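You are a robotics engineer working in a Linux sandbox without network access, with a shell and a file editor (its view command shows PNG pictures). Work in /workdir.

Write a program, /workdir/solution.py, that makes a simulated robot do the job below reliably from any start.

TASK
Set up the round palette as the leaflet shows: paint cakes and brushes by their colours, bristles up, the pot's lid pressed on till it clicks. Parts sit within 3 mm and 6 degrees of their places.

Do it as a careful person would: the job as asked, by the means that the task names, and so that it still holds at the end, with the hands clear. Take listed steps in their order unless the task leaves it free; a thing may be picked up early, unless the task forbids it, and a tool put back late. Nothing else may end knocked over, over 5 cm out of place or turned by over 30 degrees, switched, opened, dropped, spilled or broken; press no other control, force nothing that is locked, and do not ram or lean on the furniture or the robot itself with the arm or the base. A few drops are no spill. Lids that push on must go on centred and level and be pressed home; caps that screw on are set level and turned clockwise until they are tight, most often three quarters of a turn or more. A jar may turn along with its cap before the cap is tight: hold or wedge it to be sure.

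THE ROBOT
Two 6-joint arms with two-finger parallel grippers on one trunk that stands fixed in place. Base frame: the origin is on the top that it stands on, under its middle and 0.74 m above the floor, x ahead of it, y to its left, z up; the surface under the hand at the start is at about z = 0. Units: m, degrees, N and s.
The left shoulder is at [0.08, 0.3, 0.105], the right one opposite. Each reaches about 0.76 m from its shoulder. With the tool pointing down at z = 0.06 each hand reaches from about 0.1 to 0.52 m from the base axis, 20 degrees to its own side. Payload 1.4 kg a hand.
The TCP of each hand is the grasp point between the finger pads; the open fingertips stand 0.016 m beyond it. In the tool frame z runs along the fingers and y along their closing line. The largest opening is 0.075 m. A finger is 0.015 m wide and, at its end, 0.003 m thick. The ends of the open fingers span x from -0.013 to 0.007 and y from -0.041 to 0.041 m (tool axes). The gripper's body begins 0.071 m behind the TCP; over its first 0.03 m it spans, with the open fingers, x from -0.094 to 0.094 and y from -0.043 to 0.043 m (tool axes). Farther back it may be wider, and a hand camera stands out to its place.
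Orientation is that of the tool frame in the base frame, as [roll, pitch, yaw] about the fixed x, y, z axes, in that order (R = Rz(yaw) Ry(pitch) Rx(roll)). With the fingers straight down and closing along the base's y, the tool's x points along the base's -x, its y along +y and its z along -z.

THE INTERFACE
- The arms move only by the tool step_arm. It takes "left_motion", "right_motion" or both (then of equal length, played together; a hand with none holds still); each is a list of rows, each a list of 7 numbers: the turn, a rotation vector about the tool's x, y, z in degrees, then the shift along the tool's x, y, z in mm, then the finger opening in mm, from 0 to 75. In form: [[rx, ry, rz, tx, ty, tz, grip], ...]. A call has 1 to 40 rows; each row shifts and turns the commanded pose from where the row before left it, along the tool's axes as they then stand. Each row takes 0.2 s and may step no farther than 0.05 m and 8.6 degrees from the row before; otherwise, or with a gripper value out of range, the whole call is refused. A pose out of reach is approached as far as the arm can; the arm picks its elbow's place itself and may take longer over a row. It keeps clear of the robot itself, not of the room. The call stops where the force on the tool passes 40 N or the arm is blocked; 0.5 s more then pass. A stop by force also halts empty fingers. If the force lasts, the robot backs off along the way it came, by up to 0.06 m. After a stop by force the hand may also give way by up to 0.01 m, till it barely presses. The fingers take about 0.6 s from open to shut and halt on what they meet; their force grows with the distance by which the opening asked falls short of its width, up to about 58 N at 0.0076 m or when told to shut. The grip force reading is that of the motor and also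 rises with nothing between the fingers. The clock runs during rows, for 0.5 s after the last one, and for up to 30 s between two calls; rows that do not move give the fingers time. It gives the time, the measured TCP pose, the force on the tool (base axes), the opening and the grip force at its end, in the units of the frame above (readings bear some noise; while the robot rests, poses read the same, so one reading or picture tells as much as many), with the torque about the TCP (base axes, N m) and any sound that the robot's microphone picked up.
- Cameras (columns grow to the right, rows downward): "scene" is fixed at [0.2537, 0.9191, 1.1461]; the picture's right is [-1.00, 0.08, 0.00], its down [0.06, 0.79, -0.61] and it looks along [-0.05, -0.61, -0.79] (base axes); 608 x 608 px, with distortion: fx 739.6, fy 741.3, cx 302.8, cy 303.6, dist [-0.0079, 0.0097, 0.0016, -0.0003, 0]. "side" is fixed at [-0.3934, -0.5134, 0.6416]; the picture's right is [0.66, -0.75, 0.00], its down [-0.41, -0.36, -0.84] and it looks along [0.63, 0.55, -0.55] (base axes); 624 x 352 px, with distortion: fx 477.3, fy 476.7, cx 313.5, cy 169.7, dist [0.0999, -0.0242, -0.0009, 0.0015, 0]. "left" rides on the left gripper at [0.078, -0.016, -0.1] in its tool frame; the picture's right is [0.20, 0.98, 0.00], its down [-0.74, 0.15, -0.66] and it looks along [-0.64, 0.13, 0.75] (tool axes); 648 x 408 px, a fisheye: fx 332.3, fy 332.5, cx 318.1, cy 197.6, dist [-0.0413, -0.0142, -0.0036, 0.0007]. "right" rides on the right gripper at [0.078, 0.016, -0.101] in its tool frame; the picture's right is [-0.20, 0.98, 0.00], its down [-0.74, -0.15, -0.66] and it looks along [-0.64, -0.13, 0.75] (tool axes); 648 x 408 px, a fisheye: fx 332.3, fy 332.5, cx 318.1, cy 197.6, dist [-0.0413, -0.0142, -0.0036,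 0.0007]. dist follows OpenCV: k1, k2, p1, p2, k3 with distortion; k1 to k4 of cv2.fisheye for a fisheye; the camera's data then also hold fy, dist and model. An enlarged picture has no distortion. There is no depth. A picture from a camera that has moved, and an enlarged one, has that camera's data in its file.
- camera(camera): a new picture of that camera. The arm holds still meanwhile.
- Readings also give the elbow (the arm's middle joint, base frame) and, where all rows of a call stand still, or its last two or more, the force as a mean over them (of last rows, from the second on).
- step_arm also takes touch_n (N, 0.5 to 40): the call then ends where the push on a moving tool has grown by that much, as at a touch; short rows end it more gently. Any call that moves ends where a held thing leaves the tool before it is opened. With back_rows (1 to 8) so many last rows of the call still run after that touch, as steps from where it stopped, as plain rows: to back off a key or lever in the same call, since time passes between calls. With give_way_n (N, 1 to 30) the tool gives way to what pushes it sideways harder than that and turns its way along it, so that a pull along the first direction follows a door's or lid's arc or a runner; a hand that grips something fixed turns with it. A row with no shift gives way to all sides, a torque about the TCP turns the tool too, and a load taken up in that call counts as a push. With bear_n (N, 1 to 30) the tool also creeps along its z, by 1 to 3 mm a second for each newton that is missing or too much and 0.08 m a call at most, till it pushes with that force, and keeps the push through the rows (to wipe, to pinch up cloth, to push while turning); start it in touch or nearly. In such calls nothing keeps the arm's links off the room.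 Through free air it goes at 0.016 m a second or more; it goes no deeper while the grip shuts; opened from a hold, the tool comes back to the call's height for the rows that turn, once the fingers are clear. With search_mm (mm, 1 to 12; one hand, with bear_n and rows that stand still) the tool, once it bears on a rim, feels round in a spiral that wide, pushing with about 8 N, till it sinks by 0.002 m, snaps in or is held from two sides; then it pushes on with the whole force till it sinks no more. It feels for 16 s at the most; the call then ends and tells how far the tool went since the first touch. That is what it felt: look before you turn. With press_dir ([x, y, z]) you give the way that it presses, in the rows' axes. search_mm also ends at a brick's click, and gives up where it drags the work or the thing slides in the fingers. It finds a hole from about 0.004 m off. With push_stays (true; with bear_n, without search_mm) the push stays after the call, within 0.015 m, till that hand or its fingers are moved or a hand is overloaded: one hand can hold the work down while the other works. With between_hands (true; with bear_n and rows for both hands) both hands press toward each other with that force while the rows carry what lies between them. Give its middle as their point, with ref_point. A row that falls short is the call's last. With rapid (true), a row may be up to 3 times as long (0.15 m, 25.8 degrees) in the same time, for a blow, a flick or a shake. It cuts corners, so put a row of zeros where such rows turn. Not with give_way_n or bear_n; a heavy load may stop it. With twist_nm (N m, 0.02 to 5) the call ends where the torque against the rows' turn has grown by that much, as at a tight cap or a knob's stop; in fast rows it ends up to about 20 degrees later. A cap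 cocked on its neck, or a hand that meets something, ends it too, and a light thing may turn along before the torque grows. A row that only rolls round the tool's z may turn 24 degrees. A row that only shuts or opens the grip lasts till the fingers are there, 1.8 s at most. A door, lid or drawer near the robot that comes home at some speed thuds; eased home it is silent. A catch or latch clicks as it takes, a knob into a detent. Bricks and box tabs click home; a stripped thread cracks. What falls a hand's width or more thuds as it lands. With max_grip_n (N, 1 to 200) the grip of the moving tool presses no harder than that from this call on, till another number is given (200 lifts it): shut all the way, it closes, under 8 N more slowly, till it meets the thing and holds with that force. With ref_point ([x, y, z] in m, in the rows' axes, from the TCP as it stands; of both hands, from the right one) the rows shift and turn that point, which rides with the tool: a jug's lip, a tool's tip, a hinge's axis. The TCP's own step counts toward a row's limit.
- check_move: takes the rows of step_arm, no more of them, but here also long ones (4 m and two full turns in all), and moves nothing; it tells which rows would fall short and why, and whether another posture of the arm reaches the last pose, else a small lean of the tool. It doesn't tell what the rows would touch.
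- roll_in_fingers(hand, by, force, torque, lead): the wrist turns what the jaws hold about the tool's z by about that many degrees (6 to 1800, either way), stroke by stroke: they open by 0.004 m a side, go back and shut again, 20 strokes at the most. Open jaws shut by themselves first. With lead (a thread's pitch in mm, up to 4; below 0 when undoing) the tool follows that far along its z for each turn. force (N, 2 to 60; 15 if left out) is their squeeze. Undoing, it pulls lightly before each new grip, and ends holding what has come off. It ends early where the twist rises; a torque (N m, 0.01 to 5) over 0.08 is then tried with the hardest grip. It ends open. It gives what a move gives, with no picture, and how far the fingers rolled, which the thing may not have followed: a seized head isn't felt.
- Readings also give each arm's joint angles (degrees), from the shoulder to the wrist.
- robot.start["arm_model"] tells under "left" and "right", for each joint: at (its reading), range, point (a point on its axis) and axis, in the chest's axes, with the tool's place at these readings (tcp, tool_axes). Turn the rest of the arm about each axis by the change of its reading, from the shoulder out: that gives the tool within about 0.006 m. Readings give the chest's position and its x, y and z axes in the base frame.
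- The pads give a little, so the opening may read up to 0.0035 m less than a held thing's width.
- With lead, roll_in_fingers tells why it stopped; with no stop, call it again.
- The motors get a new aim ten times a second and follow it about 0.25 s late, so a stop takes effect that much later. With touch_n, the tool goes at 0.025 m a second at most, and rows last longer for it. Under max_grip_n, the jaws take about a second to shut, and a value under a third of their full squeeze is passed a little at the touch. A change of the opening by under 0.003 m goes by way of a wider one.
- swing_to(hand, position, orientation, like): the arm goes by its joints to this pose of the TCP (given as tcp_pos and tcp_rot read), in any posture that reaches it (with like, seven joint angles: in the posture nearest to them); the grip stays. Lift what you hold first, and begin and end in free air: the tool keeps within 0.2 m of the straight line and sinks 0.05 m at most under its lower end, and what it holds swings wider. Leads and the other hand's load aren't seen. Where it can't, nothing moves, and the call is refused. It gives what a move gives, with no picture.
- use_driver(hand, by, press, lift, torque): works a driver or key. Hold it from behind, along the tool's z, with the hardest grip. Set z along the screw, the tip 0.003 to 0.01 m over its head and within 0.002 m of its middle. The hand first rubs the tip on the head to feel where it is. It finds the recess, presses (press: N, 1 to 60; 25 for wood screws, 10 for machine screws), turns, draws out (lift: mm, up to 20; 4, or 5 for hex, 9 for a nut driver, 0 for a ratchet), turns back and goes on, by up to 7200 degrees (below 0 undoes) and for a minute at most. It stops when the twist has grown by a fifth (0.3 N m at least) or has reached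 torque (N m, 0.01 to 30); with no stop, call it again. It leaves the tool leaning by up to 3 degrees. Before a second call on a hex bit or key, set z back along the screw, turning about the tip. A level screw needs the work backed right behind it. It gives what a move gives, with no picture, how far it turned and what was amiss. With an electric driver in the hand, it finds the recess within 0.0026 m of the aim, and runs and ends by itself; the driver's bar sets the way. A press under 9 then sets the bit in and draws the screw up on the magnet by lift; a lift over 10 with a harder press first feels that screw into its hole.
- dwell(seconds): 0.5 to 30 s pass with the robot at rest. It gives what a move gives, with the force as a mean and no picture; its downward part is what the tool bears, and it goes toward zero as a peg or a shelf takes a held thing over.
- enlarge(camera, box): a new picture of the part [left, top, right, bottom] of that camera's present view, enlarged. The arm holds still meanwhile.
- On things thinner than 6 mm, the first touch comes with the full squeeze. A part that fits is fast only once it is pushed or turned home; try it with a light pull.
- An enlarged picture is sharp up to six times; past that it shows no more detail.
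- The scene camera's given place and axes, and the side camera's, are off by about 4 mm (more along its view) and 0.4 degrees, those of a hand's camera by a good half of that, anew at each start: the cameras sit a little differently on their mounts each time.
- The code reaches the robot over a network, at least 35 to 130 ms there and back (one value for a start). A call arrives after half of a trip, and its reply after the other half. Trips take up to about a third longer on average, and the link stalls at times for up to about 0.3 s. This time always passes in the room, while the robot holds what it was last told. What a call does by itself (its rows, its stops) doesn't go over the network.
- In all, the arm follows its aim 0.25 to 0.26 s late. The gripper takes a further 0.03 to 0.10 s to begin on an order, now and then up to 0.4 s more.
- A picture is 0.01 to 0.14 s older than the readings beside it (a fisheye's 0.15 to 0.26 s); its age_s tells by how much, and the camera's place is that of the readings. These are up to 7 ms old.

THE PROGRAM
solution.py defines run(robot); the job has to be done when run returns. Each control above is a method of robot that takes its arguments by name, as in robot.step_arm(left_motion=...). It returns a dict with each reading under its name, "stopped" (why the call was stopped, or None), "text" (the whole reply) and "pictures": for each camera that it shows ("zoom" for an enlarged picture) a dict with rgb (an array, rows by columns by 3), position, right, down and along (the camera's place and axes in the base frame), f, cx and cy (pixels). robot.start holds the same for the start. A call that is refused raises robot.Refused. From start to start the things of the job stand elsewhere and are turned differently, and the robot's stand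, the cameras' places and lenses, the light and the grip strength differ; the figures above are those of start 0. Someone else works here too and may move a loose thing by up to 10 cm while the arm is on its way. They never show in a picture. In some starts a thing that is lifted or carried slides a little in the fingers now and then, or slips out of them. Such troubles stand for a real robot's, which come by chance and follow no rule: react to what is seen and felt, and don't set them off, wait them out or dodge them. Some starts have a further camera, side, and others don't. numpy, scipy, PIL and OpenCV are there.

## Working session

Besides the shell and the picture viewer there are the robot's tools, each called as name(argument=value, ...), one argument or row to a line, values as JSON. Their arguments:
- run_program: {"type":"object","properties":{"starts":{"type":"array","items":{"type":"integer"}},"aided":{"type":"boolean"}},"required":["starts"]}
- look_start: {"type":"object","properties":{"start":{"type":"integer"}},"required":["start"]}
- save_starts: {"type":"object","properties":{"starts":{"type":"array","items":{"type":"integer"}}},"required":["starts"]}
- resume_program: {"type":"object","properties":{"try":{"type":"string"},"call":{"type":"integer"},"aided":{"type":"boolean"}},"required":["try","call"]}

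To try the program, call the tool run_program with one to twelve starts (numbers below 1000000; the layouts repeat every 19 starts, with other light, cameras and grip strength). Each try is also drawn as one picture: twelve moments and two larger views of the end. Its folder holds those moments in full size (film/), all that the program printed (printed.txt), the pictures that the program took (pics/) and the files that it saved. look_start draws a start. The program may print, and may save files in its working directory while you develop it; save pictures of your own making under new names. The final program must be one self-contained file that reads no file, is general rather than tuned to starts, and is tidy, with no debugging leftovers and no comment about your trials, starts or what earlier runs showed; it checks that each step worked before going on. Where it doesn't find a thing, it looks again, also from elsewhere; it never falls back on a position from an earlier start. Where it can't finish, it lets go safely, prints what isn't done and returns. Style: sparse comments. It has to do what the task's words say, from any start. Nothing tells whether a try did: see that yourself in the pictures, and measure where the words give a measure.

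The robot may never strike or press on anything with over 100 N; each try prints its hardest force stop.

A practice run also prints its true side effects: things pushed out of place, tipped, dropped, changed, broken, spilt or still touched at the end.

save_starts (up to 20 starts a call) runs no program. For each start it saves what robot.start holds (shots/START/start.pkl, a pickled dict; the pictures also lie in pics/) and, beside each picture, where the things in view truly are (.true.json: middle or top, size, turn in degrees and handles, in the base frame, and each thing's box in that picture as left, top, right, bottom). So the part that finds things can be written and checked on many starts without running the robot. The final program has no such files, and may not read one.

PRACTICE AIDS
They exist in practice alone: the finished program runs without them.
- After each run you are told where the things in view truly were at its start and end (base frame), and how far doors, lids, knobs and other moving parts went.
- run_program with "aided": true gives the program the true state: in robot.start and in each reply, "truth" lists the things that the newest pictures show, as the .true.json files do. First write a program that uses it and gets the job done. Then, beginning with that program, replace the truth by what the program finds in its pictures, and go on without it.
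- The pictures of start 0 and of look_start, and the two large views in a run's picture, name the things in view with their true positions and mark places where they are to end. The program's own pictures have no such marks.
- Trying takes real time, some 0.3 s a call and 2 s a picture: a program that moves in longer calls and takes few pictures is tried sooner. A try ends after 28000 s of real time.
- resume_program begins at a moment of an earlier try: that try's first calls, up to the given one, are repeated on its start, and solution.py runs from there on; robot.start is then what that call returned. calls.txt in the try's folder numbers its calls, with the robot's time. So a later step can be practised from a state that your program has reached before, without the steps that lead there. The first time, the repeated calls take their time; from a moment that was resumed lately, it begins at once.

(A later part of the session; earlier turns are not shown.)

View /workdir/v/a.png

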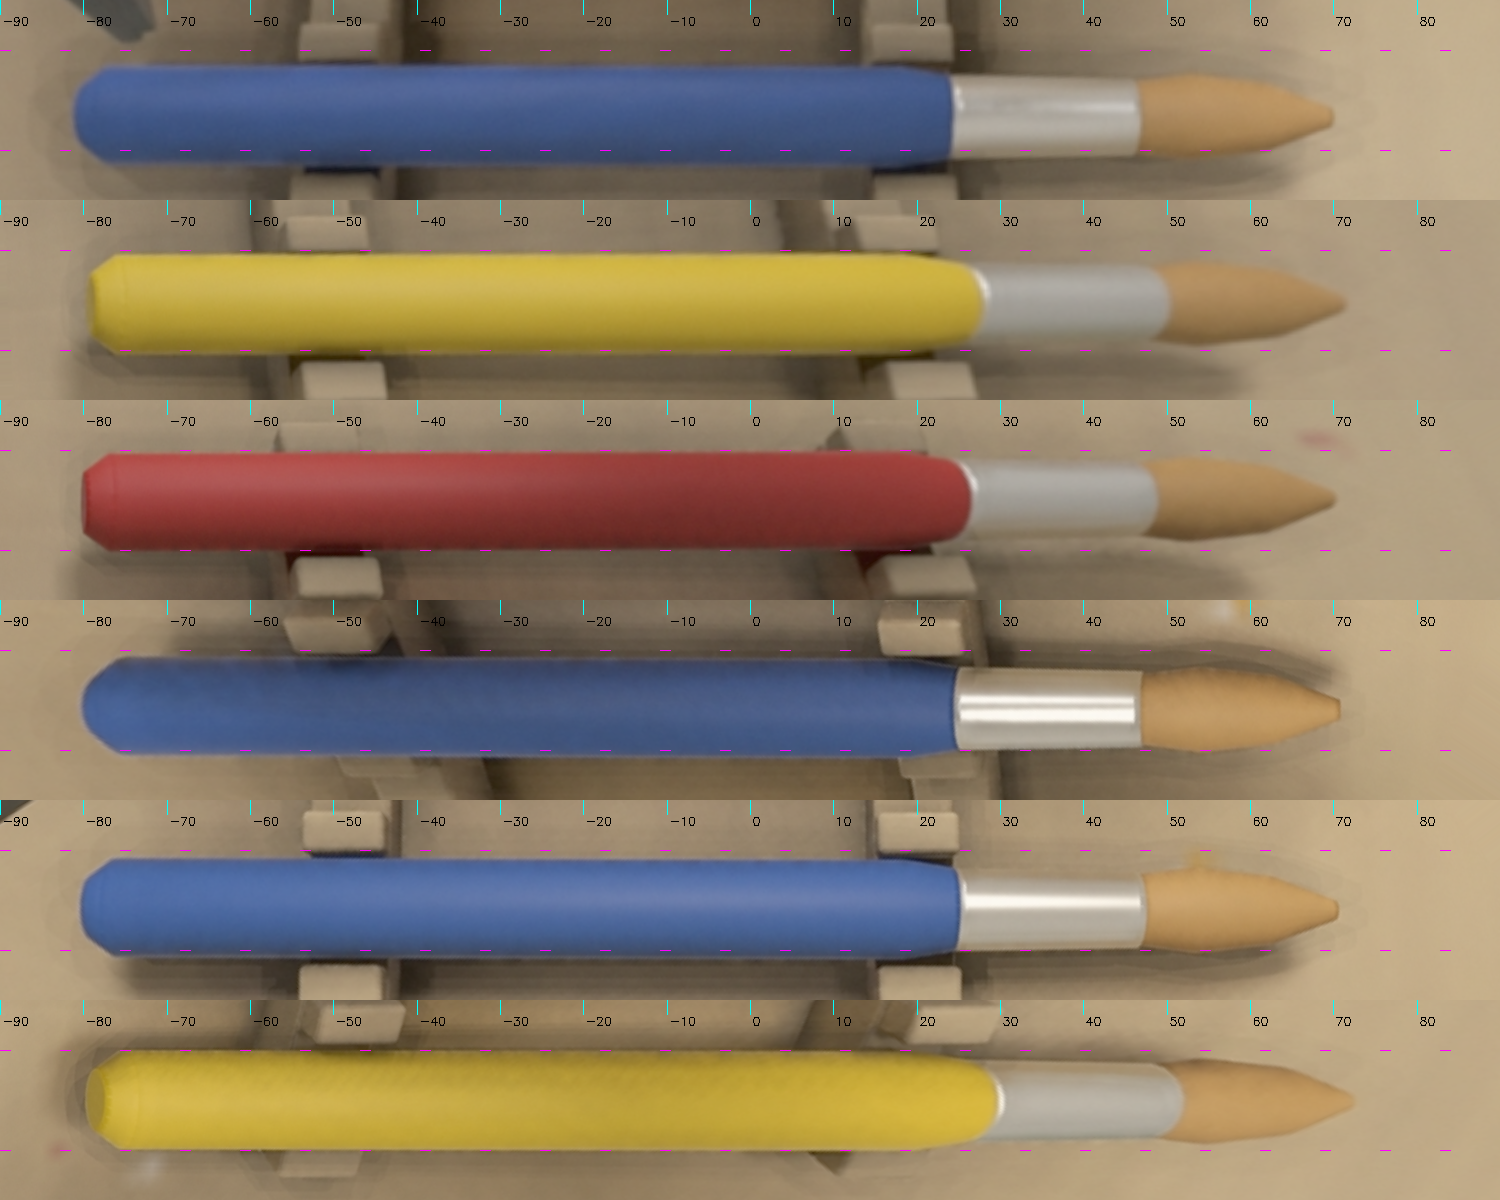

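```bash
cd /workdir && wc -l src/*.py devwrap.py dev.py ex1.py && cat src/a_base.py src/b_vision.py
```

```text
  204 src/a_base.py
  172 src/b_vision.py
   65 src/c_shapes.py
  256 src/d_arm.py
  133 src/e_room.py
  181 src/f_sight.py
   67 src/g_job.py
   36 devwrap.py
   43 dev.py
   29 ex1.py
 1186 total
"""Sets up the round palette: twelve paint cakes, the dish, the pot and its lid, and three brushes."""
import copy
import itertools

import cv2
import numpy as np
from scipy.optimize import least_squares
from scipy.spatial.transform import Rotation

X, Y, Z = np.eye(3)
DOWN = np.diag([-1.0, 1.0, -1.0])


class Setback(Exception):
    """A step that did not work out and may be tried again."""


# Geometry

def length(v):
    return np.linalg.norm(v, axis=-1)


def unit(v):
    v = np.asarray(v, float)
    return v / np.maximum(length(v), 1e-12)[..., None]


def about(axis, degrees):
    """Turns about the x (0), y (1) or z (2) axis."""
    a = np.radians(degrees)
    R = np.zeros(np.shape(a) + (3, 3))
    i, j = (axis + 1) % 3, (axis + 2) % 3
    R[..., axis, axis] = 1
    R[..., i, i] = R[..., j, j] = np.cos(a)
    R[..., j, i], R[..., i, j] = np.sin(a), -np.sin(a)
    return R


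def spin(vector):
    return cv2.Rodrigues(np.asarray(vector, float))[0]


def rotvec(R):
    return Rotation.from_matrix(R).as_rotvec()


def angle(a, b):
    return np.degrees(np.arccos(np.clip((unit(a) * unit(b)).sum(-1), -1, 1)))


def bearing(v):
    return np.degrees(np.arctan2(v[..., 1], v[..., 0]))


def heading(degrees):
    return about(2, degrees)[..., 0]


def align(a, b):
    """The shortest turn that takes direction a to direction b."""
    c = np.cross(a, b)
    if length(c) < 1e-9:
        c = np.cross(a, X if abs(a[0]) < 0.9 else Y)
    return spin(unit(c) * np.radians(angle(a, b)))


def pose(p=(0, 0, 0), R=np.eye(3)):
    T = np.zeros(np.broadcast_shapes(np.shape(p)[:-1], np.shape(R)[:-2]) + (4, 4))
    T[..., :3, :3], T[..., :3, 3], T[..., 3, 3] = R, p, 1
    return T


def inv(T):
    R = np.swapaxes(T[..., :3, :3], -1, -2)
    return pose(-(R @ T[..., :3, 3:])[..., 0], R)


def apply(T, P):
    P = np.asarray(P, float)
    return P @ np.swapaxes(T[..., :3, :3], -1, -2) + (T[..., :3, 3] if P.ndim == 1 or T.ndim == 2 else T[..., None, :3, 3])


def shifted(T, d):
    return pose(T[..., :3, 3] + d, T[..., :3, :3])


def nudge(d, centre):
    """The motion that turns by d[3:] about centre and shifts by d[:3]."""
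    R = spin(d[3:])
    return pose(centre - R @ centre + d[:3], R)


def motion(A, B, centre):
    """The nudge about centre that takes pose A to pose B."""
    D = B @ inv(A)
    return np.concatenate([apply(D, centre) - centre, rotvec(D[..., :3, :3])], -1)


def between(A, B, t):
    return nudge(t * motion(A, B, A[:3, 3]), A[:3, 3]) @ A


def apart(A, B):
    """The distance and the angle between two poses."""
    D = inv(A) @ B
    return length(D[..., :3, 3]), np.degrees(length(rotvec(D[..., :3, :3])))


def grid(*axes):
    return np.stack(np.meshgrid(*axes, indexing='ij'), -1).reshape(-1, len(axes))


def ring(n):
    return heading(np.arange(n) * 360 / n)


def drum(T, radius, height, n=24):
    """Points round both ends of a cylinder."""
    return apply(T, np.concatenate([radius * ring(n), radius * ring(n) + height * Z]))


# Pictures

class View:
    """A picture with its lens and the best known pose of its camera."""

    def __init__(self, picture):
        self.rgb = np.asarray(picture['rgb'])
        self.size = np.array(self.rgb.shape[1::-1])
        self.f = np.array([picture['f'], picture.get('fy', picture['f'])])
        self.c = np.array([picture['cx'], picture['cy']])
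        self.model = picture.get('model')
        self.dist = np.array(picture.get('dist', [0.0] * 5), float)
        axes = np.array([picture['right'], picture['down'], picture['along']], float).T
        self.T = pose(picture['position'], Rotation.from_matrix(axes).as_matrix())
        self.smooth = cv2.GaussianBlur(self.rgb.astype(np.float32), (0, 0), 0.8)
        self.free = np.zeros(self.rgb.shape[:2], np.uint8)
        self.free[2:-2, 2:-2] = 1
        if self.model == 'fisheye':
            black = (self.rgb.max(2) < 6).astype(np.uint8)
            black[:, self.size[0] // 8:-self.size[0] // 8] = 0
            self.free[cv2.dilate(black, np.ones((9, 9), np.uint8)) > 0] = 0

    @property
    def eye(self):
        return self.T[:3, 3]

    def depth(self, P):
        return (P - self.eye) @ self.T[:3, 2]

    def project(self, P):
        q = (np.asarray(P, float) - self.eye) @ self.T[:3, :3]
        k = self.dist
        if self.model == 'fisheye':
            r = np.maximum(np.hypot(q[..., 0], q[..., 1]), 1e-9)
            t = np.arctan2(r, q[..., 2])
            s = np.minimum(t, 1.3) ** 2
            xy = q[..., :2] * (t * (1 + s * (k[0] + s * (k[1] + s * (k[2] + s * k[3])))) / r)[..., None]
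        else:
            xy = q[..., :2] / np.maximum(q[..., 2:], 1e-3)
            if self.model:
                x, y = xy[..., 0], xy[..., 1]
                s = np.minimum(x * x + y * y, 1.0)
                g = 1 + s * (k[0] + s * (k[1] + s * k[4]))
                xy = np.stack([x * g + 2 * k[2] * x * y + k[3] * (s + 2 * x * x),
                               y * g + k[2] * (s + 2 * y * y) + 2 * k[3] * x * y], -1)
        return np.clip(xy * self.f + self.c, -9000, 9000)

    def rays(self, uv):
        xy = ((np.asarray(uv, float) - self.c) / self.f).reshape(-1, 1, 2)
        if self.model == 'fisheye':
            xy = cv2.fisheye.undistortPoints(xy, np.eye(3), self.dist[:4])
        elif self.model:
            xy = cv2.undistortPoints(xy, np.eye(3), self.dist)
        d = np.concatenate([xy[:, 0], np.ones((len(xy), 1))], 1)
        return (unit(d) @ self.T[:3, :3].T).reshape(np.shape(uv)[:-1] + (3,))

    def on_level(self, uv, z):
        d = self.rays(uv)
        return self.eye + d * ((z - self.eye[2]) / np.minimum(d[..., 2:], -0.05))

    def sample(self, uv, image=None):
        image = self.smooth if image is None else image
        flat = np.asarray(uv, np.float32).reshape(-1, 2)
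        out = np.zeros((len(flat),) + image.shape[2:], np.float32)
        for i in range(0, len(flat), 30000):
            out[i:i + 30000] = cv2.remap(image, flat[None, i:i + 30000], None, cv2.INTER_LINEAR,
                                         borderMode=cv2.BORDER_REPLICATE)[0]
        return out.reshape(np.shape(uv)[:-1] + image.shape[2:])

    def shows(self, P):
        """Which points are in the picture and not behind the robot."""
        i = np.rint(np.clip(self.project(P), 0, self.size - 1)).astype(int)
        return (self.free[i[..., 1], i[..., 0]] > 0) & (self.depth(P) > 0.01)

    def blank(self, mask, P, margin=0):
        """Clears the convex outline of the points, and a margin in pixels round it, from a mask."""
        P = P[self.depth(P) > 0.005]
        if len(P) > 2:
            hull = cv2.convexHull(np.rint(self.project(P)).astype(np.int32))
            cv2.fillConvexPoly(mask, hull, 0)
            if margin:
                cv2.polylines(mask, [hull], True, 0, int(2 * margin))


# Colours

RING = 'pink red orange yellow white grey black brown green teal blue purple'.split()
TINTS = {
    'pink': (205, 122, 152), 'red': (165, 45, 42), 'orange': (205, 108, 42), 'yellow': (208, 170, 45),
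    'white': (212, 212, 208), 'grey': (134, 135, 137), 'black': (44, 44, 46), 'brown': (96, 62, 42),
    'green': (62, 126, 56), 'teal': (46, 132, 132), 'blue': (52, 80, 150), 'purple': (92, 58, 125),
    'slate': (70, 100, 125), 'mint': (135, 178, 160),
    'plate': (177, 170, 155), 'board': (151, 130, 95), 'table': (106, 123, 103),
}


def tone(rgb):
    """Two chroma coordinates and log brightness."""
    c = np.asarray(rgb, np.float32) + 10
    total = c.sum(-1)
    return np.stack([(c[..., 0] - c[..., 1]) / total, (c[..., 0] + c[..., 1] - 2 * c[..., 2]) / (1.73 * total),
                     np.log(total / 3)], -1)


def unlike(tones, tint):
    """The distance from a reference colour; shade counts for little."""
    ref = tone(TINTS[tint])
    d = tones - ref
    strength = np.hypot(*ref[:2])
    along = ref[:2] / max(strength, 1e-6)
    a = (d[..., 0] * along[0] + d[..., 1] * along[1]) / (0.02 + 0.17 * strength)
    b = (d[..., 1] * along[0] - d[..., 0] * along[1]) / (0.02 + 0.05 * strength)
    return np.sqrt(a * a + b * b + (d[..., 2] / np.where(d[..., 2] < 0, 0.4, 0.25)) ** 2)


# Fitting models to edges

class Edges:
    """Points on a model's edges with their tangents, outward ways, inner colours and weights, and its tubes."""

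    def __init__(self):
        self.rows, self.tubes = [], []

    def add(self, P, tangent, out, tint, weight):
        if len(P):
            self.rows.append((P, tangent + 0 * P, out + 0 * P, np.full(len(P), tint, object), np.full(len(P), weight)))

    def line(self, a, b, out, tint, n, weight=1.0):
        a, b = np.array(a, float), np.array(b, float)
        self.add(a + np.outer((np.arange(n) + 0.5) / n, b - a), unit(b - a), np.asarray(out, float), tint, weight)

    def circle(self, c, radius, tint='', n=24, weight=1.0, facing=None):
        radial = ring(n)
        if facing is not None:
            radial = radial[radial @ unit(facing * [1, 1, 0]) > 0.2]
        self.add(c + radius * radial, np.cross(Z, radial), radial, tint, weight)

    def outline(self, c, radius, height, eye, tint, n=48, weight=1.0, fillet=0.001, ends=(-1, 1)):
        """The silhouette of a cylinder with rounded edges that stands on c."""
        radial = ring(n)
        tangent = np.cross(Z, radial)
        for end in ends:
            P = c + (radius - fillet) * radial + Z * (height - fillet if end > 0 else fillet)
            m = unit(np.cross(tangent, P - eye))
            m *= np.sign((m * radial).sum(1))[:, None]
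            keep = m[:, 2] * end > 0
            self.add((P + fillet * m)[keep], tangent[keep], m[keep], tint, weight)
        far = length((eye - c)[:2])
        count = min(30, int(height * n / (2 * np.pi * radius) * min(1.0, far / length(eye - c) + 0.1)))
        for side in (-1, 1) if far > radius and count else ():
            m = heading(bearing(eye - c) + side * np.degrees(np.arccos(radius / far)))
            self.line(c + radius * m, c + radius * m + height * Z, m, tint, count, weight)

    def placed(self, T):
        P, tangent, out, tint, weight = (np.concatenate(column) for column in zip(*self.rows))
        return apply(T, P), tangent @ T[:3, :3].T, out @ T[:3, :3].T, tint, weight


def hidden(P, eye, tubes, margin=0.0008):
    """Which points lie behind one of the tubes (pose, inner radius, outer radius, height)."""
    out = np.zeros(len(P), bool)
    skip = 0.003 / length(eye - P)
    for T, inner, outer, height in tubes:
        A = (P - T[:3, 3]) @ T[:3, :3]
        D = (eye - P) @ T[:3, :3]
        rise = np.where(np.abs(D[:, 2]) < 1e-9, 1e-9, D[:, 2])
        ta, tb = -A[:, 2] / rise, (height - A[:, 2]) / rise
        t0, t1 = np.maximum(np.minimum(ta, tb), skip), np.minimum(np.maximum(ta, tb), 1)
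        near = np.clip(-(A[:, :2] * D[:, :2]).sum(1) / ((D[:, :2] ** 2).sum(1) + 1e-12), t0, t1)
        r = [length(A[:, :2] + t[:, None] * D[:, :2]) for t in (near, t0, t1)]
        own = (np.abs(length(A[:, :2]) - (inner + outer) / 2) < (outer - inner) / 2 + 2e-4) \
            & (np.abs(A[:, 2] - height / 2) < height / 2 + 2e-4)
        m = np.where(own, -0.001, margin)
        out |= (t1 > t0) & (r[0] < outer + m) & (np.maximum(r[1], r[2]) > inner - m)
    return out


def expected_edges(view, model, T, tubes):
    edges = model(apply(inv(T), view.eye))
    P, tangent, out, tint, weight = edges.placed(T)
    keep = view.shows(P)
    keep[keep] = ~hidden(P[keep], view.eye, list(tubes) + [(T @ own[0],) + own[1:] for own in edges.tubes])
    P, tangent, out = P[keep], tangent[keep], out[keep]
    uv = view.project(P)
    normal = unit(view.project(P + 1e-4 * tangent) - uv)[:, ::-1] * [1, -1]
    normal *= np.where(((view.project(P + 1e-4 * out) - uv) * normal).sum(1) < 0, -1, 1)[:, None]
    return P, uv, normal, tint[keep], weight[keep]


def find_edges(view, uv, normal, tint, reach):
    """How far along each normal the likeliest edge lies, and how clear it is."""
    s = np.arange(-reach - 2.5, reach + 2.6, 0.5)
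    line = view.sample(uv[:, None] + s[None, :, None] * normal[:, None])
    slope = length(line[:, 6:-4] - line[:, 4:-6])
    s, strength, tones = s[5:-5], slope.copy(), tone(line)
    for name in set(tint) - {''}:
        k = tint == name
        d = unlike(tones[k], name)
        inside, outside = d[:, :-10], d[:, 10:]
        strength[k] *= np.clip(0.3 + 0.7 * (outside - inside), 0.02, 1) / (1 + (inside / 3.0) ** 4)
    peak = np.zeros_like(strength)
    peak[:, 1:-1] = strength[:, 1:-1] * (slope[:, 1:-1] >= slope[:, :-2]) * (slope[:, 1:-1] > slope[:, 2:])
    k = np.clip((np.sqrt(peak) * np.exp(-0.5 * (s / (0.9 * reach)) ** 2)).argmax(1), 1, len(s) - 2)
    i = np.arange(len(uv))
    a, b, c = slope[i, k - 1], slope[i, k], slope[i, k + 1]
    return s[k] + 0.25 * np.clip((a - c) / np.minimum(a - 2 * b + c, -1e-6), -1, 1), np.clip((peak[i, k] - 1.5) / 6, 0, 1)


class Fit:
    """A fitted pose with the weight of the edges that bear it out, of those expected, and its covariance."""

    def __init__(self, T, count, total, spread):
        self.T, self.count, self.total, self.spread = T, count, total, spread
        self.share = count / max(total, 1.0)


def track(views, model, T, sigma, reaches, tubes=(), centre=(0, 0, 0), axes=None, prior=None, slack=1e-6):
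    """Fits a model's pose to the edges in the views.

    sigma is how far its centre may shift along the axes (m) and it may turn about them (degrees) from the
    prior pose; slack is how far each camera may be off (m); reaches are the search widths (pixels).
    """
    prior = T if prior is None else prior
    centre = apply(prior, centre)
    scale = np.kron(np.eye(2), prior[:3, :3] if axes is None else axes) * np.r_[sigma[:3], np.radians(sigma[3:])]
    x = np.r_[np.linalg.solve(scale, motion(prior, T, centre)), np.zeros(2 * len(views))]
    for reach in reaches:
        T = nudge(scale @ x[:6], centre) @ prior
        pivot = centre + (scale @ x[:6])[:3]
        steps = [nudge(column * 0.01, pivot) for column in scale.T]
        rows, errors, weights, total = [], [], [], 0.0
        for i, view in enumerate(views):
            P, uv, normal, tint, weight = expected_edges(view, model, T, tubes)
            if len(P):
                J = np.zeros((len(P), len(x)))
                J[:, :6] = np.stack([((view.project(apply(S, P)) - uv) * normal).sum(1) * 100 for S in steps], 1)
                give = slack * view.f[0] / length(pivot - view.eye)
                J[:, 6 + 2 * i:8 + 2 * i] = give * normal
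                error, clear = find_edges(view, uv + give * x[6 + 2 * i:8 + 2 * i], normal, tint, reach)
                rows.append(J)
                errors.append(error)
                weights.append(weight * clear)
                total += weight.sum()
        if not rows:
            return Fit(T, 0.0, 0.0, scale @ scale.T)
        J, e, w = np.concatenate(rows), np.concatenate(errors), np.concatenate(weights)
        dx = np.zeros(len(x))
        for width in np.geomspace(reach, max(0.5, reach / 5), 6):
            k = w / (1 + ((e - J @ dx) / width) ** 2) ** 2
            H = J.T @ (J * k[:, None]) + np.eye(len(x))
            dx = np.linalg.solve(H, J.T @ (k * e) - x)
        x = x + dx
    count = (w / (1 + ((e - J @ dx) / 0.9) ** 4)).sum()
    return Fit(nudge(scale @ x[:6], centre) @ prior, count, total, scale @ np.linalg.inv(H)[:6, :6] @ scale.T)
```

```bash
cd /workdir && cat src/c_shapes.py src/d_arm.py
```

```text
# The palette, the board and the parts

BOARD = np.array([0.163, 0.44, 0.012])
FLOOR = 0.022
WELLS = {name: 0.098 * heading(15 + 30 * i) for i, name in enumerate(RING)}
SOCKETS = {'red': np.array([-0.032, -0.052, 0]), 'yellow': np.array([0, -0.052, 0]), 'blue': np.array([0.032, -0.052, 0])}
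POT_SEAT, DISH_SEAT = np.array([0.032, 0.014, 0]), np.array([-0.040, 0.014, 0])
SOCKET_HEIGHT = 0.036
PALETTE_TUBES = [(pose(c), 0.0155, 0.019, 0.006) for c in WELLS.values()] \
    + [(pose(c), 0.0, 0.0108, SOCKET_HEIGHT) for c in SOCKETS.values()] \
    + [(pose(POT_SEAT), 0.0255, 0.030, 0.010), (pose(DISH_SEAT), 0.0215, 0.026, 0.005)]


def palette_model(eye):
    edges = Edges()
    edges.outline(-0.010 * Z, 0.130, 0.010, eye, 'plate', 160, 0.5, 0.0015, (1,))
    for name, c in WELLS.items():
        weight = 0.4 if name == 'white' else 1.0
        edges.circle(c, 0.0064, name, 20, weight)
        edges.circle(c * 0.1224 / 0.098, 0.0042, name, 14, weight)
    for name, c in SOCKETS.items():
        edges.outline(c, 0.0108, SOCKET_HEIGHT, eye, name, 28)
    edges.tubes = PALETTE_TUBES
    return edges


def board_model(eye):
    edges = Edges()
    corners = np.array([[1, 1, 0], [-1, 1, 0], [-1, -1, 0], [1, -1, 0]]) * BOARD
    for a, b in zip(corners, np.roll(corners, -1, 0)):
        out = unit(a + b)
        drop = BOARD[2] * Z if (eye - a) @ out > 0 else 0
        edges.line(a - drop, b - drop, out, 'board', int(length(b - a) / 0.012))
    return edges


class Part:
    """A loose round thing. Its pose has the origin in its underside and z along its axis."""

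    def __init__(self, name, tint, radius, height, seat):
        self.name, self.tint, self.radius, self.height, self.seat = name, tint, radius, height, seat
        self.T = None
        self.placed = False

    @property
    def middle(self):
        return self.height / 2 * Z

    @property
    def centre(self):
        return apply(self.T, self.middle)

    def model(self, eye):
        edges = Edges()
        edges.outline(0 * Z, self.radius, self.height, eye, self.tint)
        if not 0 < eye[2] < self.height:
            edges.circle((self.height - 0.0003 if eye[2] > 0 else 0.0003) * Z, self.radius - 0.0003, '', 48, 0.5, eye)
        return edges

    def balls(self):
        n = max(2, int(self.height / 0.012) + 1)
        P = np.concatenate([self.radius * ring(10) + z * Z for z in np.linspace(0, self.height, n)])
        return np.c_[P, np.full(len(P), 0.001)]


# The arms

SIDE = {'left': 1, 'right': -1}
UPPER, FORE, BEND, WRIST = 0.264, 0.2522, 13.77, 0.074
HAND = np.array([0.044, 0.0, 0.1664])
LIMITS = np.array([[-138, -80, 32, -80, -80, -112], [138, 110, 168, 81, 80, 112]])
MASSES = np.array([1.3, 1.0, 0.45, 0.4, 0.7])

# A finger's outline in two convex pieces: x, thickness and z in the tool frame.
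FINGER_TIP = np.array([[0.004, 0.002, 0.0158], [-0.007, 0.002, 0.0158], [0.006, 0.0046, 0.003],
                       [0.006, 0.0064, -0.007], [-0.028, 0.0064, -0.007]])
FINGER_ROOT = np.array([[0.006, 0.0064, -0.007], [-0.028, 0.0064, -0.007], [0.008, 0.023, -0.05],
                        [-0.046, 0.02, -0.034], [-0.094, 0.023, -0.06], [0.008, 0.023, -0.075], [-0.094, 0.023, -0.075]])


def chain(q):
    """The tool's pose, the shoulder, elbow, wrist and wrist centre, and the joints' axes, from the arm's base."""
    q = np.moveaxis(q, -1, 0)
    R0 = about(2, q[0])
    R1 = R0 @ about(1, q[1] + q[2] + q[3])
    R = R1 @ about(0, q[4]) @ about(2, q[5])
    shoulder = 0.02 * R0[..., 0]
    elbow = shoulder + UPPER * (R0 @ about(1, q[1]))[..., 2]
    wrist = elbow + FORE * (R0 @ about(1, q[1] + q[2] - BEND))[..., 2]
    centre = wrist + WRIST * R1[..., 2]
    axes = np.stack([R0[..., 2], R0[..., 1], R0[..., 1], R0[..., 1], R1[..., 0], R[..., 2]], -2)
    return pose(centre + R @ HAND, R), np.stack([shoulder, elbow, wrist, centre], -2), axes


def joints(T):
    """The joint angles for a tool pose; past the arm's reach, those of the stretched arm."""
    centre = T[..., :3, 3] - T[..., :3, :3] @ HAND
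    yaw = bearing(centre)
    M = about(2, -yaw) @ T[..., :3, :3]
    pitch = np.degrees(np.arctan2(M[..., 0, 2], M[..., 2, 2])) % 360
    M = about(1, -pitch) @ M
    r = length(centre[..., :2]) - 0.02 - WRIST * np.sin(np.radians(pitch))
    z = centre[..., 2] - WRIST * np.cos(np.radians(pitch))
    fold = np.arccos(np.clip((r * r + z * z - UPPER ** 2 - FORE ** 2) / (2 * UPPER * FORE), -1, 0.97))
    lift = np.degrees(np.arctan2(r, z) - np.arctan2(FORE * np.sin(fold), UPPER + FORE * np.cos(fold)))
    elbow = np.degrees(fold) + BEND
    return np.stack([yaw, lift, elbow, pitch - lift - elbow, np.degrees(np.arctan2(-M[..., 1, 2], M[..., 2, 2])),
                     np.degrees(np.arctan2(-M[..., 0, 1], M[..., 0, 0]))], -1)


def gravity(q):
    """The torque of the links' weight about each joint."""
    T, points, axes = chain(q)
    shoulder, elbow, wrist, centre = np.moveaxis(points, -2, 0)
    places = np.stack([(shoulder + elbow) / 2, (elbow + wrist) / 2, (wrist + centre) / 2,
                       centre + 0.02 * T[..., :3, 2], apply(T, [-0.036, 0, -0.08])], -2)
    torques = [0 * q[..., 0]]
    for j, pivot in enumerate([shoulder, elbow, wrist, centre, centre]):
        moment = MASSES[j:] @ (places[..., j:, :] - pivot[..., None, :])
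        torques.append((np.cross(moment, -9.81 * Z) * axes[..., j + 1, :]).sum(-1))
    return np.stack(torques, -1)


def leeway(q):
    """The degrees left to the nearest joint limit."""
    return np.minimum(q - LIMITS[0], LIMITS[1] - q).min(-1)


def finger_pieces(opening):
    return [np.concatenate([piece * [1, side, 1], piece * [1, 0, 1]]) + side * opening / 2 * Y
            for side in (-1, 1) for piece in (FINGER_TIP, FINGER_ROOT)]


def finger_model(opening):
    def model(eye):
        edges = Edges()
        for side in (-1, 1):
            def at(x, y, z):
                return x, side * (y + opening / 2), z
            edges.line(at(0.0061, 0.0048, 0.002), at(0.0061, 0.0067, -0.008), side * Y, 'black', 8)
            edges.line(at(0.0063, 0.0099, -0.0185), at(0.0065, 0.0167, -0.035), side * Y, 'black', 10)
            edges.line(at(-0.0102, 0.0004, 0.0114), at(-0.0296, 0.0012, -0.0092), -side * Y, 'black', 16)
            edges.line(at(0.0015, 0.0003, 0.0158), at(-0.005, 0.0003, 0.0158), Z, 'black', 4)
            edges.line(at(0.0025, 0.0005, 0.0158), at(0.0025, 0.0016, 0.0158), Z, 'black', 2, 2.0)
        return edges
    return model


class Calibration:
    """Where the tool and its camera truly are for given readings.

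    The rows of the state are the base's pose, the camera's mount, and for each joint its offset, its sag under
    load, its backlash and its scale error.
    """
    USUAL = np.array([[0] * 6, [0] * 6, [0] * 6, [0, 0.05, 0, 0.2, 0.15, 0], [0.1, 0, 0, 0.12, 0.1, 0], [0] * 6])
    SIGMA = np.array([[0.02, 0.015, 0.008, 0.012, 0.015, 0.015], [0.003, 0.003, 0.003, 0.005, 0.005, 0.005],
                      [1, 1, 1, 4, 2.5, 3], [0.01, 0.04, 0.08, 0.15, 0.15, 0.05],
                      [0.03, 0.02, 0.02, 0.08, 0.08, 0.1], [0.08, 0.15, 0.15, 0.15, 0.15, 0.05]])
    NOISE = np.diag(np.r_[[0.0004] * 3, [0.0015] * 3] ** 2)

    def __init__(self, base, mount):
        self.base, self.mount = base, mount
        self.usual, self.sigma = self.USUAL.copy(), self.SIGMA.copy()
        self.state = self.USUAL.copy()
        self.sightings = []

    @staticmethod
    def loads(q, lash):
        g = gravity(q)
        pressed = np.tanh(g / 0.1)
        pressed[..., 0] = lash
        return np.stack([1 + 0 * q, g, pressed, (q - [0, 30, 100, 50, 0, 0]) / 50], -2)

    def true_base(self, state=None):
        return self.base @ nudge((self.state if state is None else state)[0], np.zeros(3))

    def true_mount(self, state=None):
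        return nudge((self.state if state is None else state)[1], np.zeros(3)) @ self.mount

    def true_joints(self, q, lash=0):
        return q + (self.loads(q, lash) * self.state[2:]).sum(-2)

    def set_mount(self, shift):
        self.usual[1, :3] = self.state[1, :3] = shift
        self.sigma[1, :3] = 0.0004

    def add(self, q, lash, lens, camera, centre, spread):
        """Takes in a camera pose measured with a covariance about centre; lens is its pose on the mount."""
        whiten = np.linalg.inv(np.linalg.cholesky(spread + self.NOISE))
        self.sightings = self.sightings[:12] + self.sightings[12:][-50:] \
            + [(q, self.loads(q, lash), lens @ inv(camera), centre, whiten)]
        q, loads, back, centre, whiten = (np.array(column) for column in zip(*self.sightings))

        def misfit(x):
            state = self.usual + x.reshape(6, 6) * self.sigma
            D = self.true_base(state) @ chain(q + (loads * state[2:]).sum(-2))[0] @ self.true_mount(state) @ back
            d = np.concatenate([(D[:, :3, :3] @ centre[..., None])[..., 0] + D[:, :3, 3] - centre,
                                rotvec(D[:, :3, :3])], 1)
            e = (whiten @ d[..., None])[..., 0]
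            return np.r_[(e / (1 + (e / 3) ** 2) ** 0.25).ravel(), x]
        x = least_squares(misfit, ((self.state - self.usual) / self.sigma).ravel(), method='lm', max_nfev=400).x
        self.state = self.usual + x.reshape(6, 6) * self.sigma


class Arm:
    """One arm. Joint angles are as read; poses are true ones."""
    LASH = 0.2

    def __init__(self, robot, hand):
        self.robot, self.hand = robot, hand
        self.base = pose([0.06, 0.3 * SIDE[hand], 0.105])
        self.gear = None
        self.read(robot.start)
        self.opening = min(self.width, 0.075)
        self.lens = View(robot.start['pictures'][hand])
        self.cal = Calibration(self.base, inv(self.reading) @ self.lens.T)
        self.held = None

    def read(self, reply, way=()):
        R = Rotation.from_euler('xyz', reply[self.hand + '_tcp_rot'], degrees=True).as_matrix()
        self.reading = pose(reply[self.hand + '_tcp_pos'], R)
        self.q = joints(inv(self.base) @ self.reading)
        self.width = reply[self.hand + '_gripper_width']
        self.force = np.array(reply[self.hand + '_wrist_force'])
        yaws = np.array([q[0] for q in way] or [self.q[0]])
        gone = np.cumsum(np.abs(np.diff(yaws, prepend=yaws[0])) + 1e-9)
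        for yaw in yaws + (self.q[0] - yaws[-1]) * gone / gone[-1]:
            self.gear = yaw if self.gear is None else np.clip(self.gear, yaw - self.LASH, yaw + self.LASH)
        self.lash = (self.gear - self.q[0]) / self.LASH

    @property
    def tool(self):
        return self.forward(self.q, self.lash)

    def forward(self, q, lash=0):
        return self.cal.true_base() @ chain(self.cal.true_joints(q, lash))[0]

    def solve(self, T, lash=0):
        q = wanted = joints(inv(self.cal.true_base()) @ T)
        for _ in range(2):
            q = q + wanted - self.cal.true_joints(q, lash)
        return q

    def gripper_balls(self, opening):
        """Balls (x, y, z, radius) that cover the gripper with a margin; the fingers come first."""
        balls = []
        for piece, links in ((FINGER_TIP, ((0, 1, 3), (0, 2, 3), (2, 3, 2), (1, 4, 5))),
                             (FINGER_ROOT, ((0, 2, 4), (1, 3, 3), (3, 4, 4), (0, 3, 3), (2, 4, 6)))):
            for a, b, n in links:
                for x, thick, z in np.linspace(piece[a], piece[b], n):
                    margin = 0.06 * (0.0158 - z)
                    balls += [(x, side * (opening / 2 + y), z, margin) for side in (-1, 1) for y in (0, thick)]
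        fingers = len(balls)
        balls += [(x, y, -0.086, 0.022) for x, y in grid(np.linspace(-0.08, -0.006, 4), np.linspace(-0.033, 0.033, 3))]
        balls += [(-0.044, 0, z, 0.038) for z in (-0.115, -0.14, -0.166)]
        camera = self.cal.mount[:3, 3] - 0.012 * self.cal.mount[:3, 2]
        balls += [(*camera, 0.024)] + [(*(camera * t + np.array([-0.044, 0, -0.125]) * (1 - t)), 0.012) for t in (0.4, 0.6, 0.8)]
        return np.array(balls), fingers

    def link_balls(self, q):
        """Balls that cover the links: the upper arm's four, the forearm's five, and the wrist's."""
        _, points, axes = chain(self.cal.true_joints(q))
        shoulder, elbow, wrist, centre = np.moveaxis(points, -2, 0)
        balls = [(shoulder + t * (elbow - shoulder), 0.04) for t in (0.25, 0.45, 0.65, 0.85)] + [(elbow, 0.058)]
        balls += [(elbow + t * (wrist - elbow), 0.046) for t in (0.25, 0.5, 0.75, 1.0)]
        balls += [(centre - t * axes[..., 4, :], 0.042) for t in (0.0, 0.06)] + [(wrist - 0.04 * axes[..., 4, :], 0.036)]
        return apply(self.cal.true_base(), np.stack([b[0] for b in balls], -2)), np.array([b[1] for b in balls])

    def rows(self, way, pace):
        """Rows that follow a way in joint space, starting and ending gently."""
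        way = np.concatenate([np.linspace(a, b, int(np.abs(b - a).max()) + 1, endpoint=False)
                              for a, b in zip(way, way[1:])] + [way[-1:]])
        T = chain(way)[0]
        shift, turn = apart(T[:-1], T[1:])
        cost = np.max([shift / 0.042, turn / 7.5, np.abs(np.diff(way, axis=0)).max(1) / 7.5], 0) / pace + 1e-9
        total = np.r_[0, np.cumsum(cost)]
        n = int(np.ceil(total[-1] + 2 * min(1.0, total[-1])))
        speed = np.minimum(np.minimum(np.arange(n) + 1, n - np.arange(n)) / 3, 1)
        marks = np.r_[0, np.cumsum(speed)] / speed.sum() * total[-1]
        T = chain(np.stack([np.interp(marks, total, column) for column in way.T], 1))[0]
        D = inv(T[:-1]) @ T[1:]
        return np.c_[np.degrees(rotvec(D[:, :3, :3])), D[:, :3, 3] * 1000, np.full(n, self.opening * 1000)].tolist()

    def still(self, n):
        return [[0, 0, 0, 0, 0, 0, float(self.opening * 1000)]] * n

    def step(self, rows, way=(), **options):
        reply = self.robot.step_arm(**{self.hand + '_motion': rows}, **options)
        self.read(reply, () if reply['stopped'] else way)
        return reply

    def follow(self, way, pace=1.0):
        way = np.concatenate([[self.q], way])
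        rows = self.rows(way, pace) + self.still(2)
        for i in range(0, len(rows), 40):
            reply = self.step(rows[i:i + 40], way if i + 40 >= len(rows) else ())
            if reply['stopped']:
                raise Setback(reply['stopped'])

    def line(self, A, B):
        n = 1 + int(apart(A, B)[0] / 0.01)
        return self.solve(np.array([between(A, B, t) for t in np.arange(1, n + 1) / n]))

    def move(self, T, pace=0.4, within=None):
        """Goes straight to a pose; with within (m), corrects till it is that near."""
        for attempt in range(4):
            way = self.line(self.tool, T)
            swing = way[-1, 0] - self.gear
            way[-1] = self.solve(T, self.lash if abs(swing) < 0.05 else -np.sign(swing))
            if leeway(way).min() < -3:
                raise Setback('out of reach')
            self.follow(way, pace)
            shift, turn = apart(self.tool, T)
            if within is None or (shift < within and turn < 0.6):
                break

    def grip(self, opening, force=None):
        self.opening = min(opening, 0.075)
        return self.step(self.still(2), **({'max_grip_n': force} if force else {}))
```

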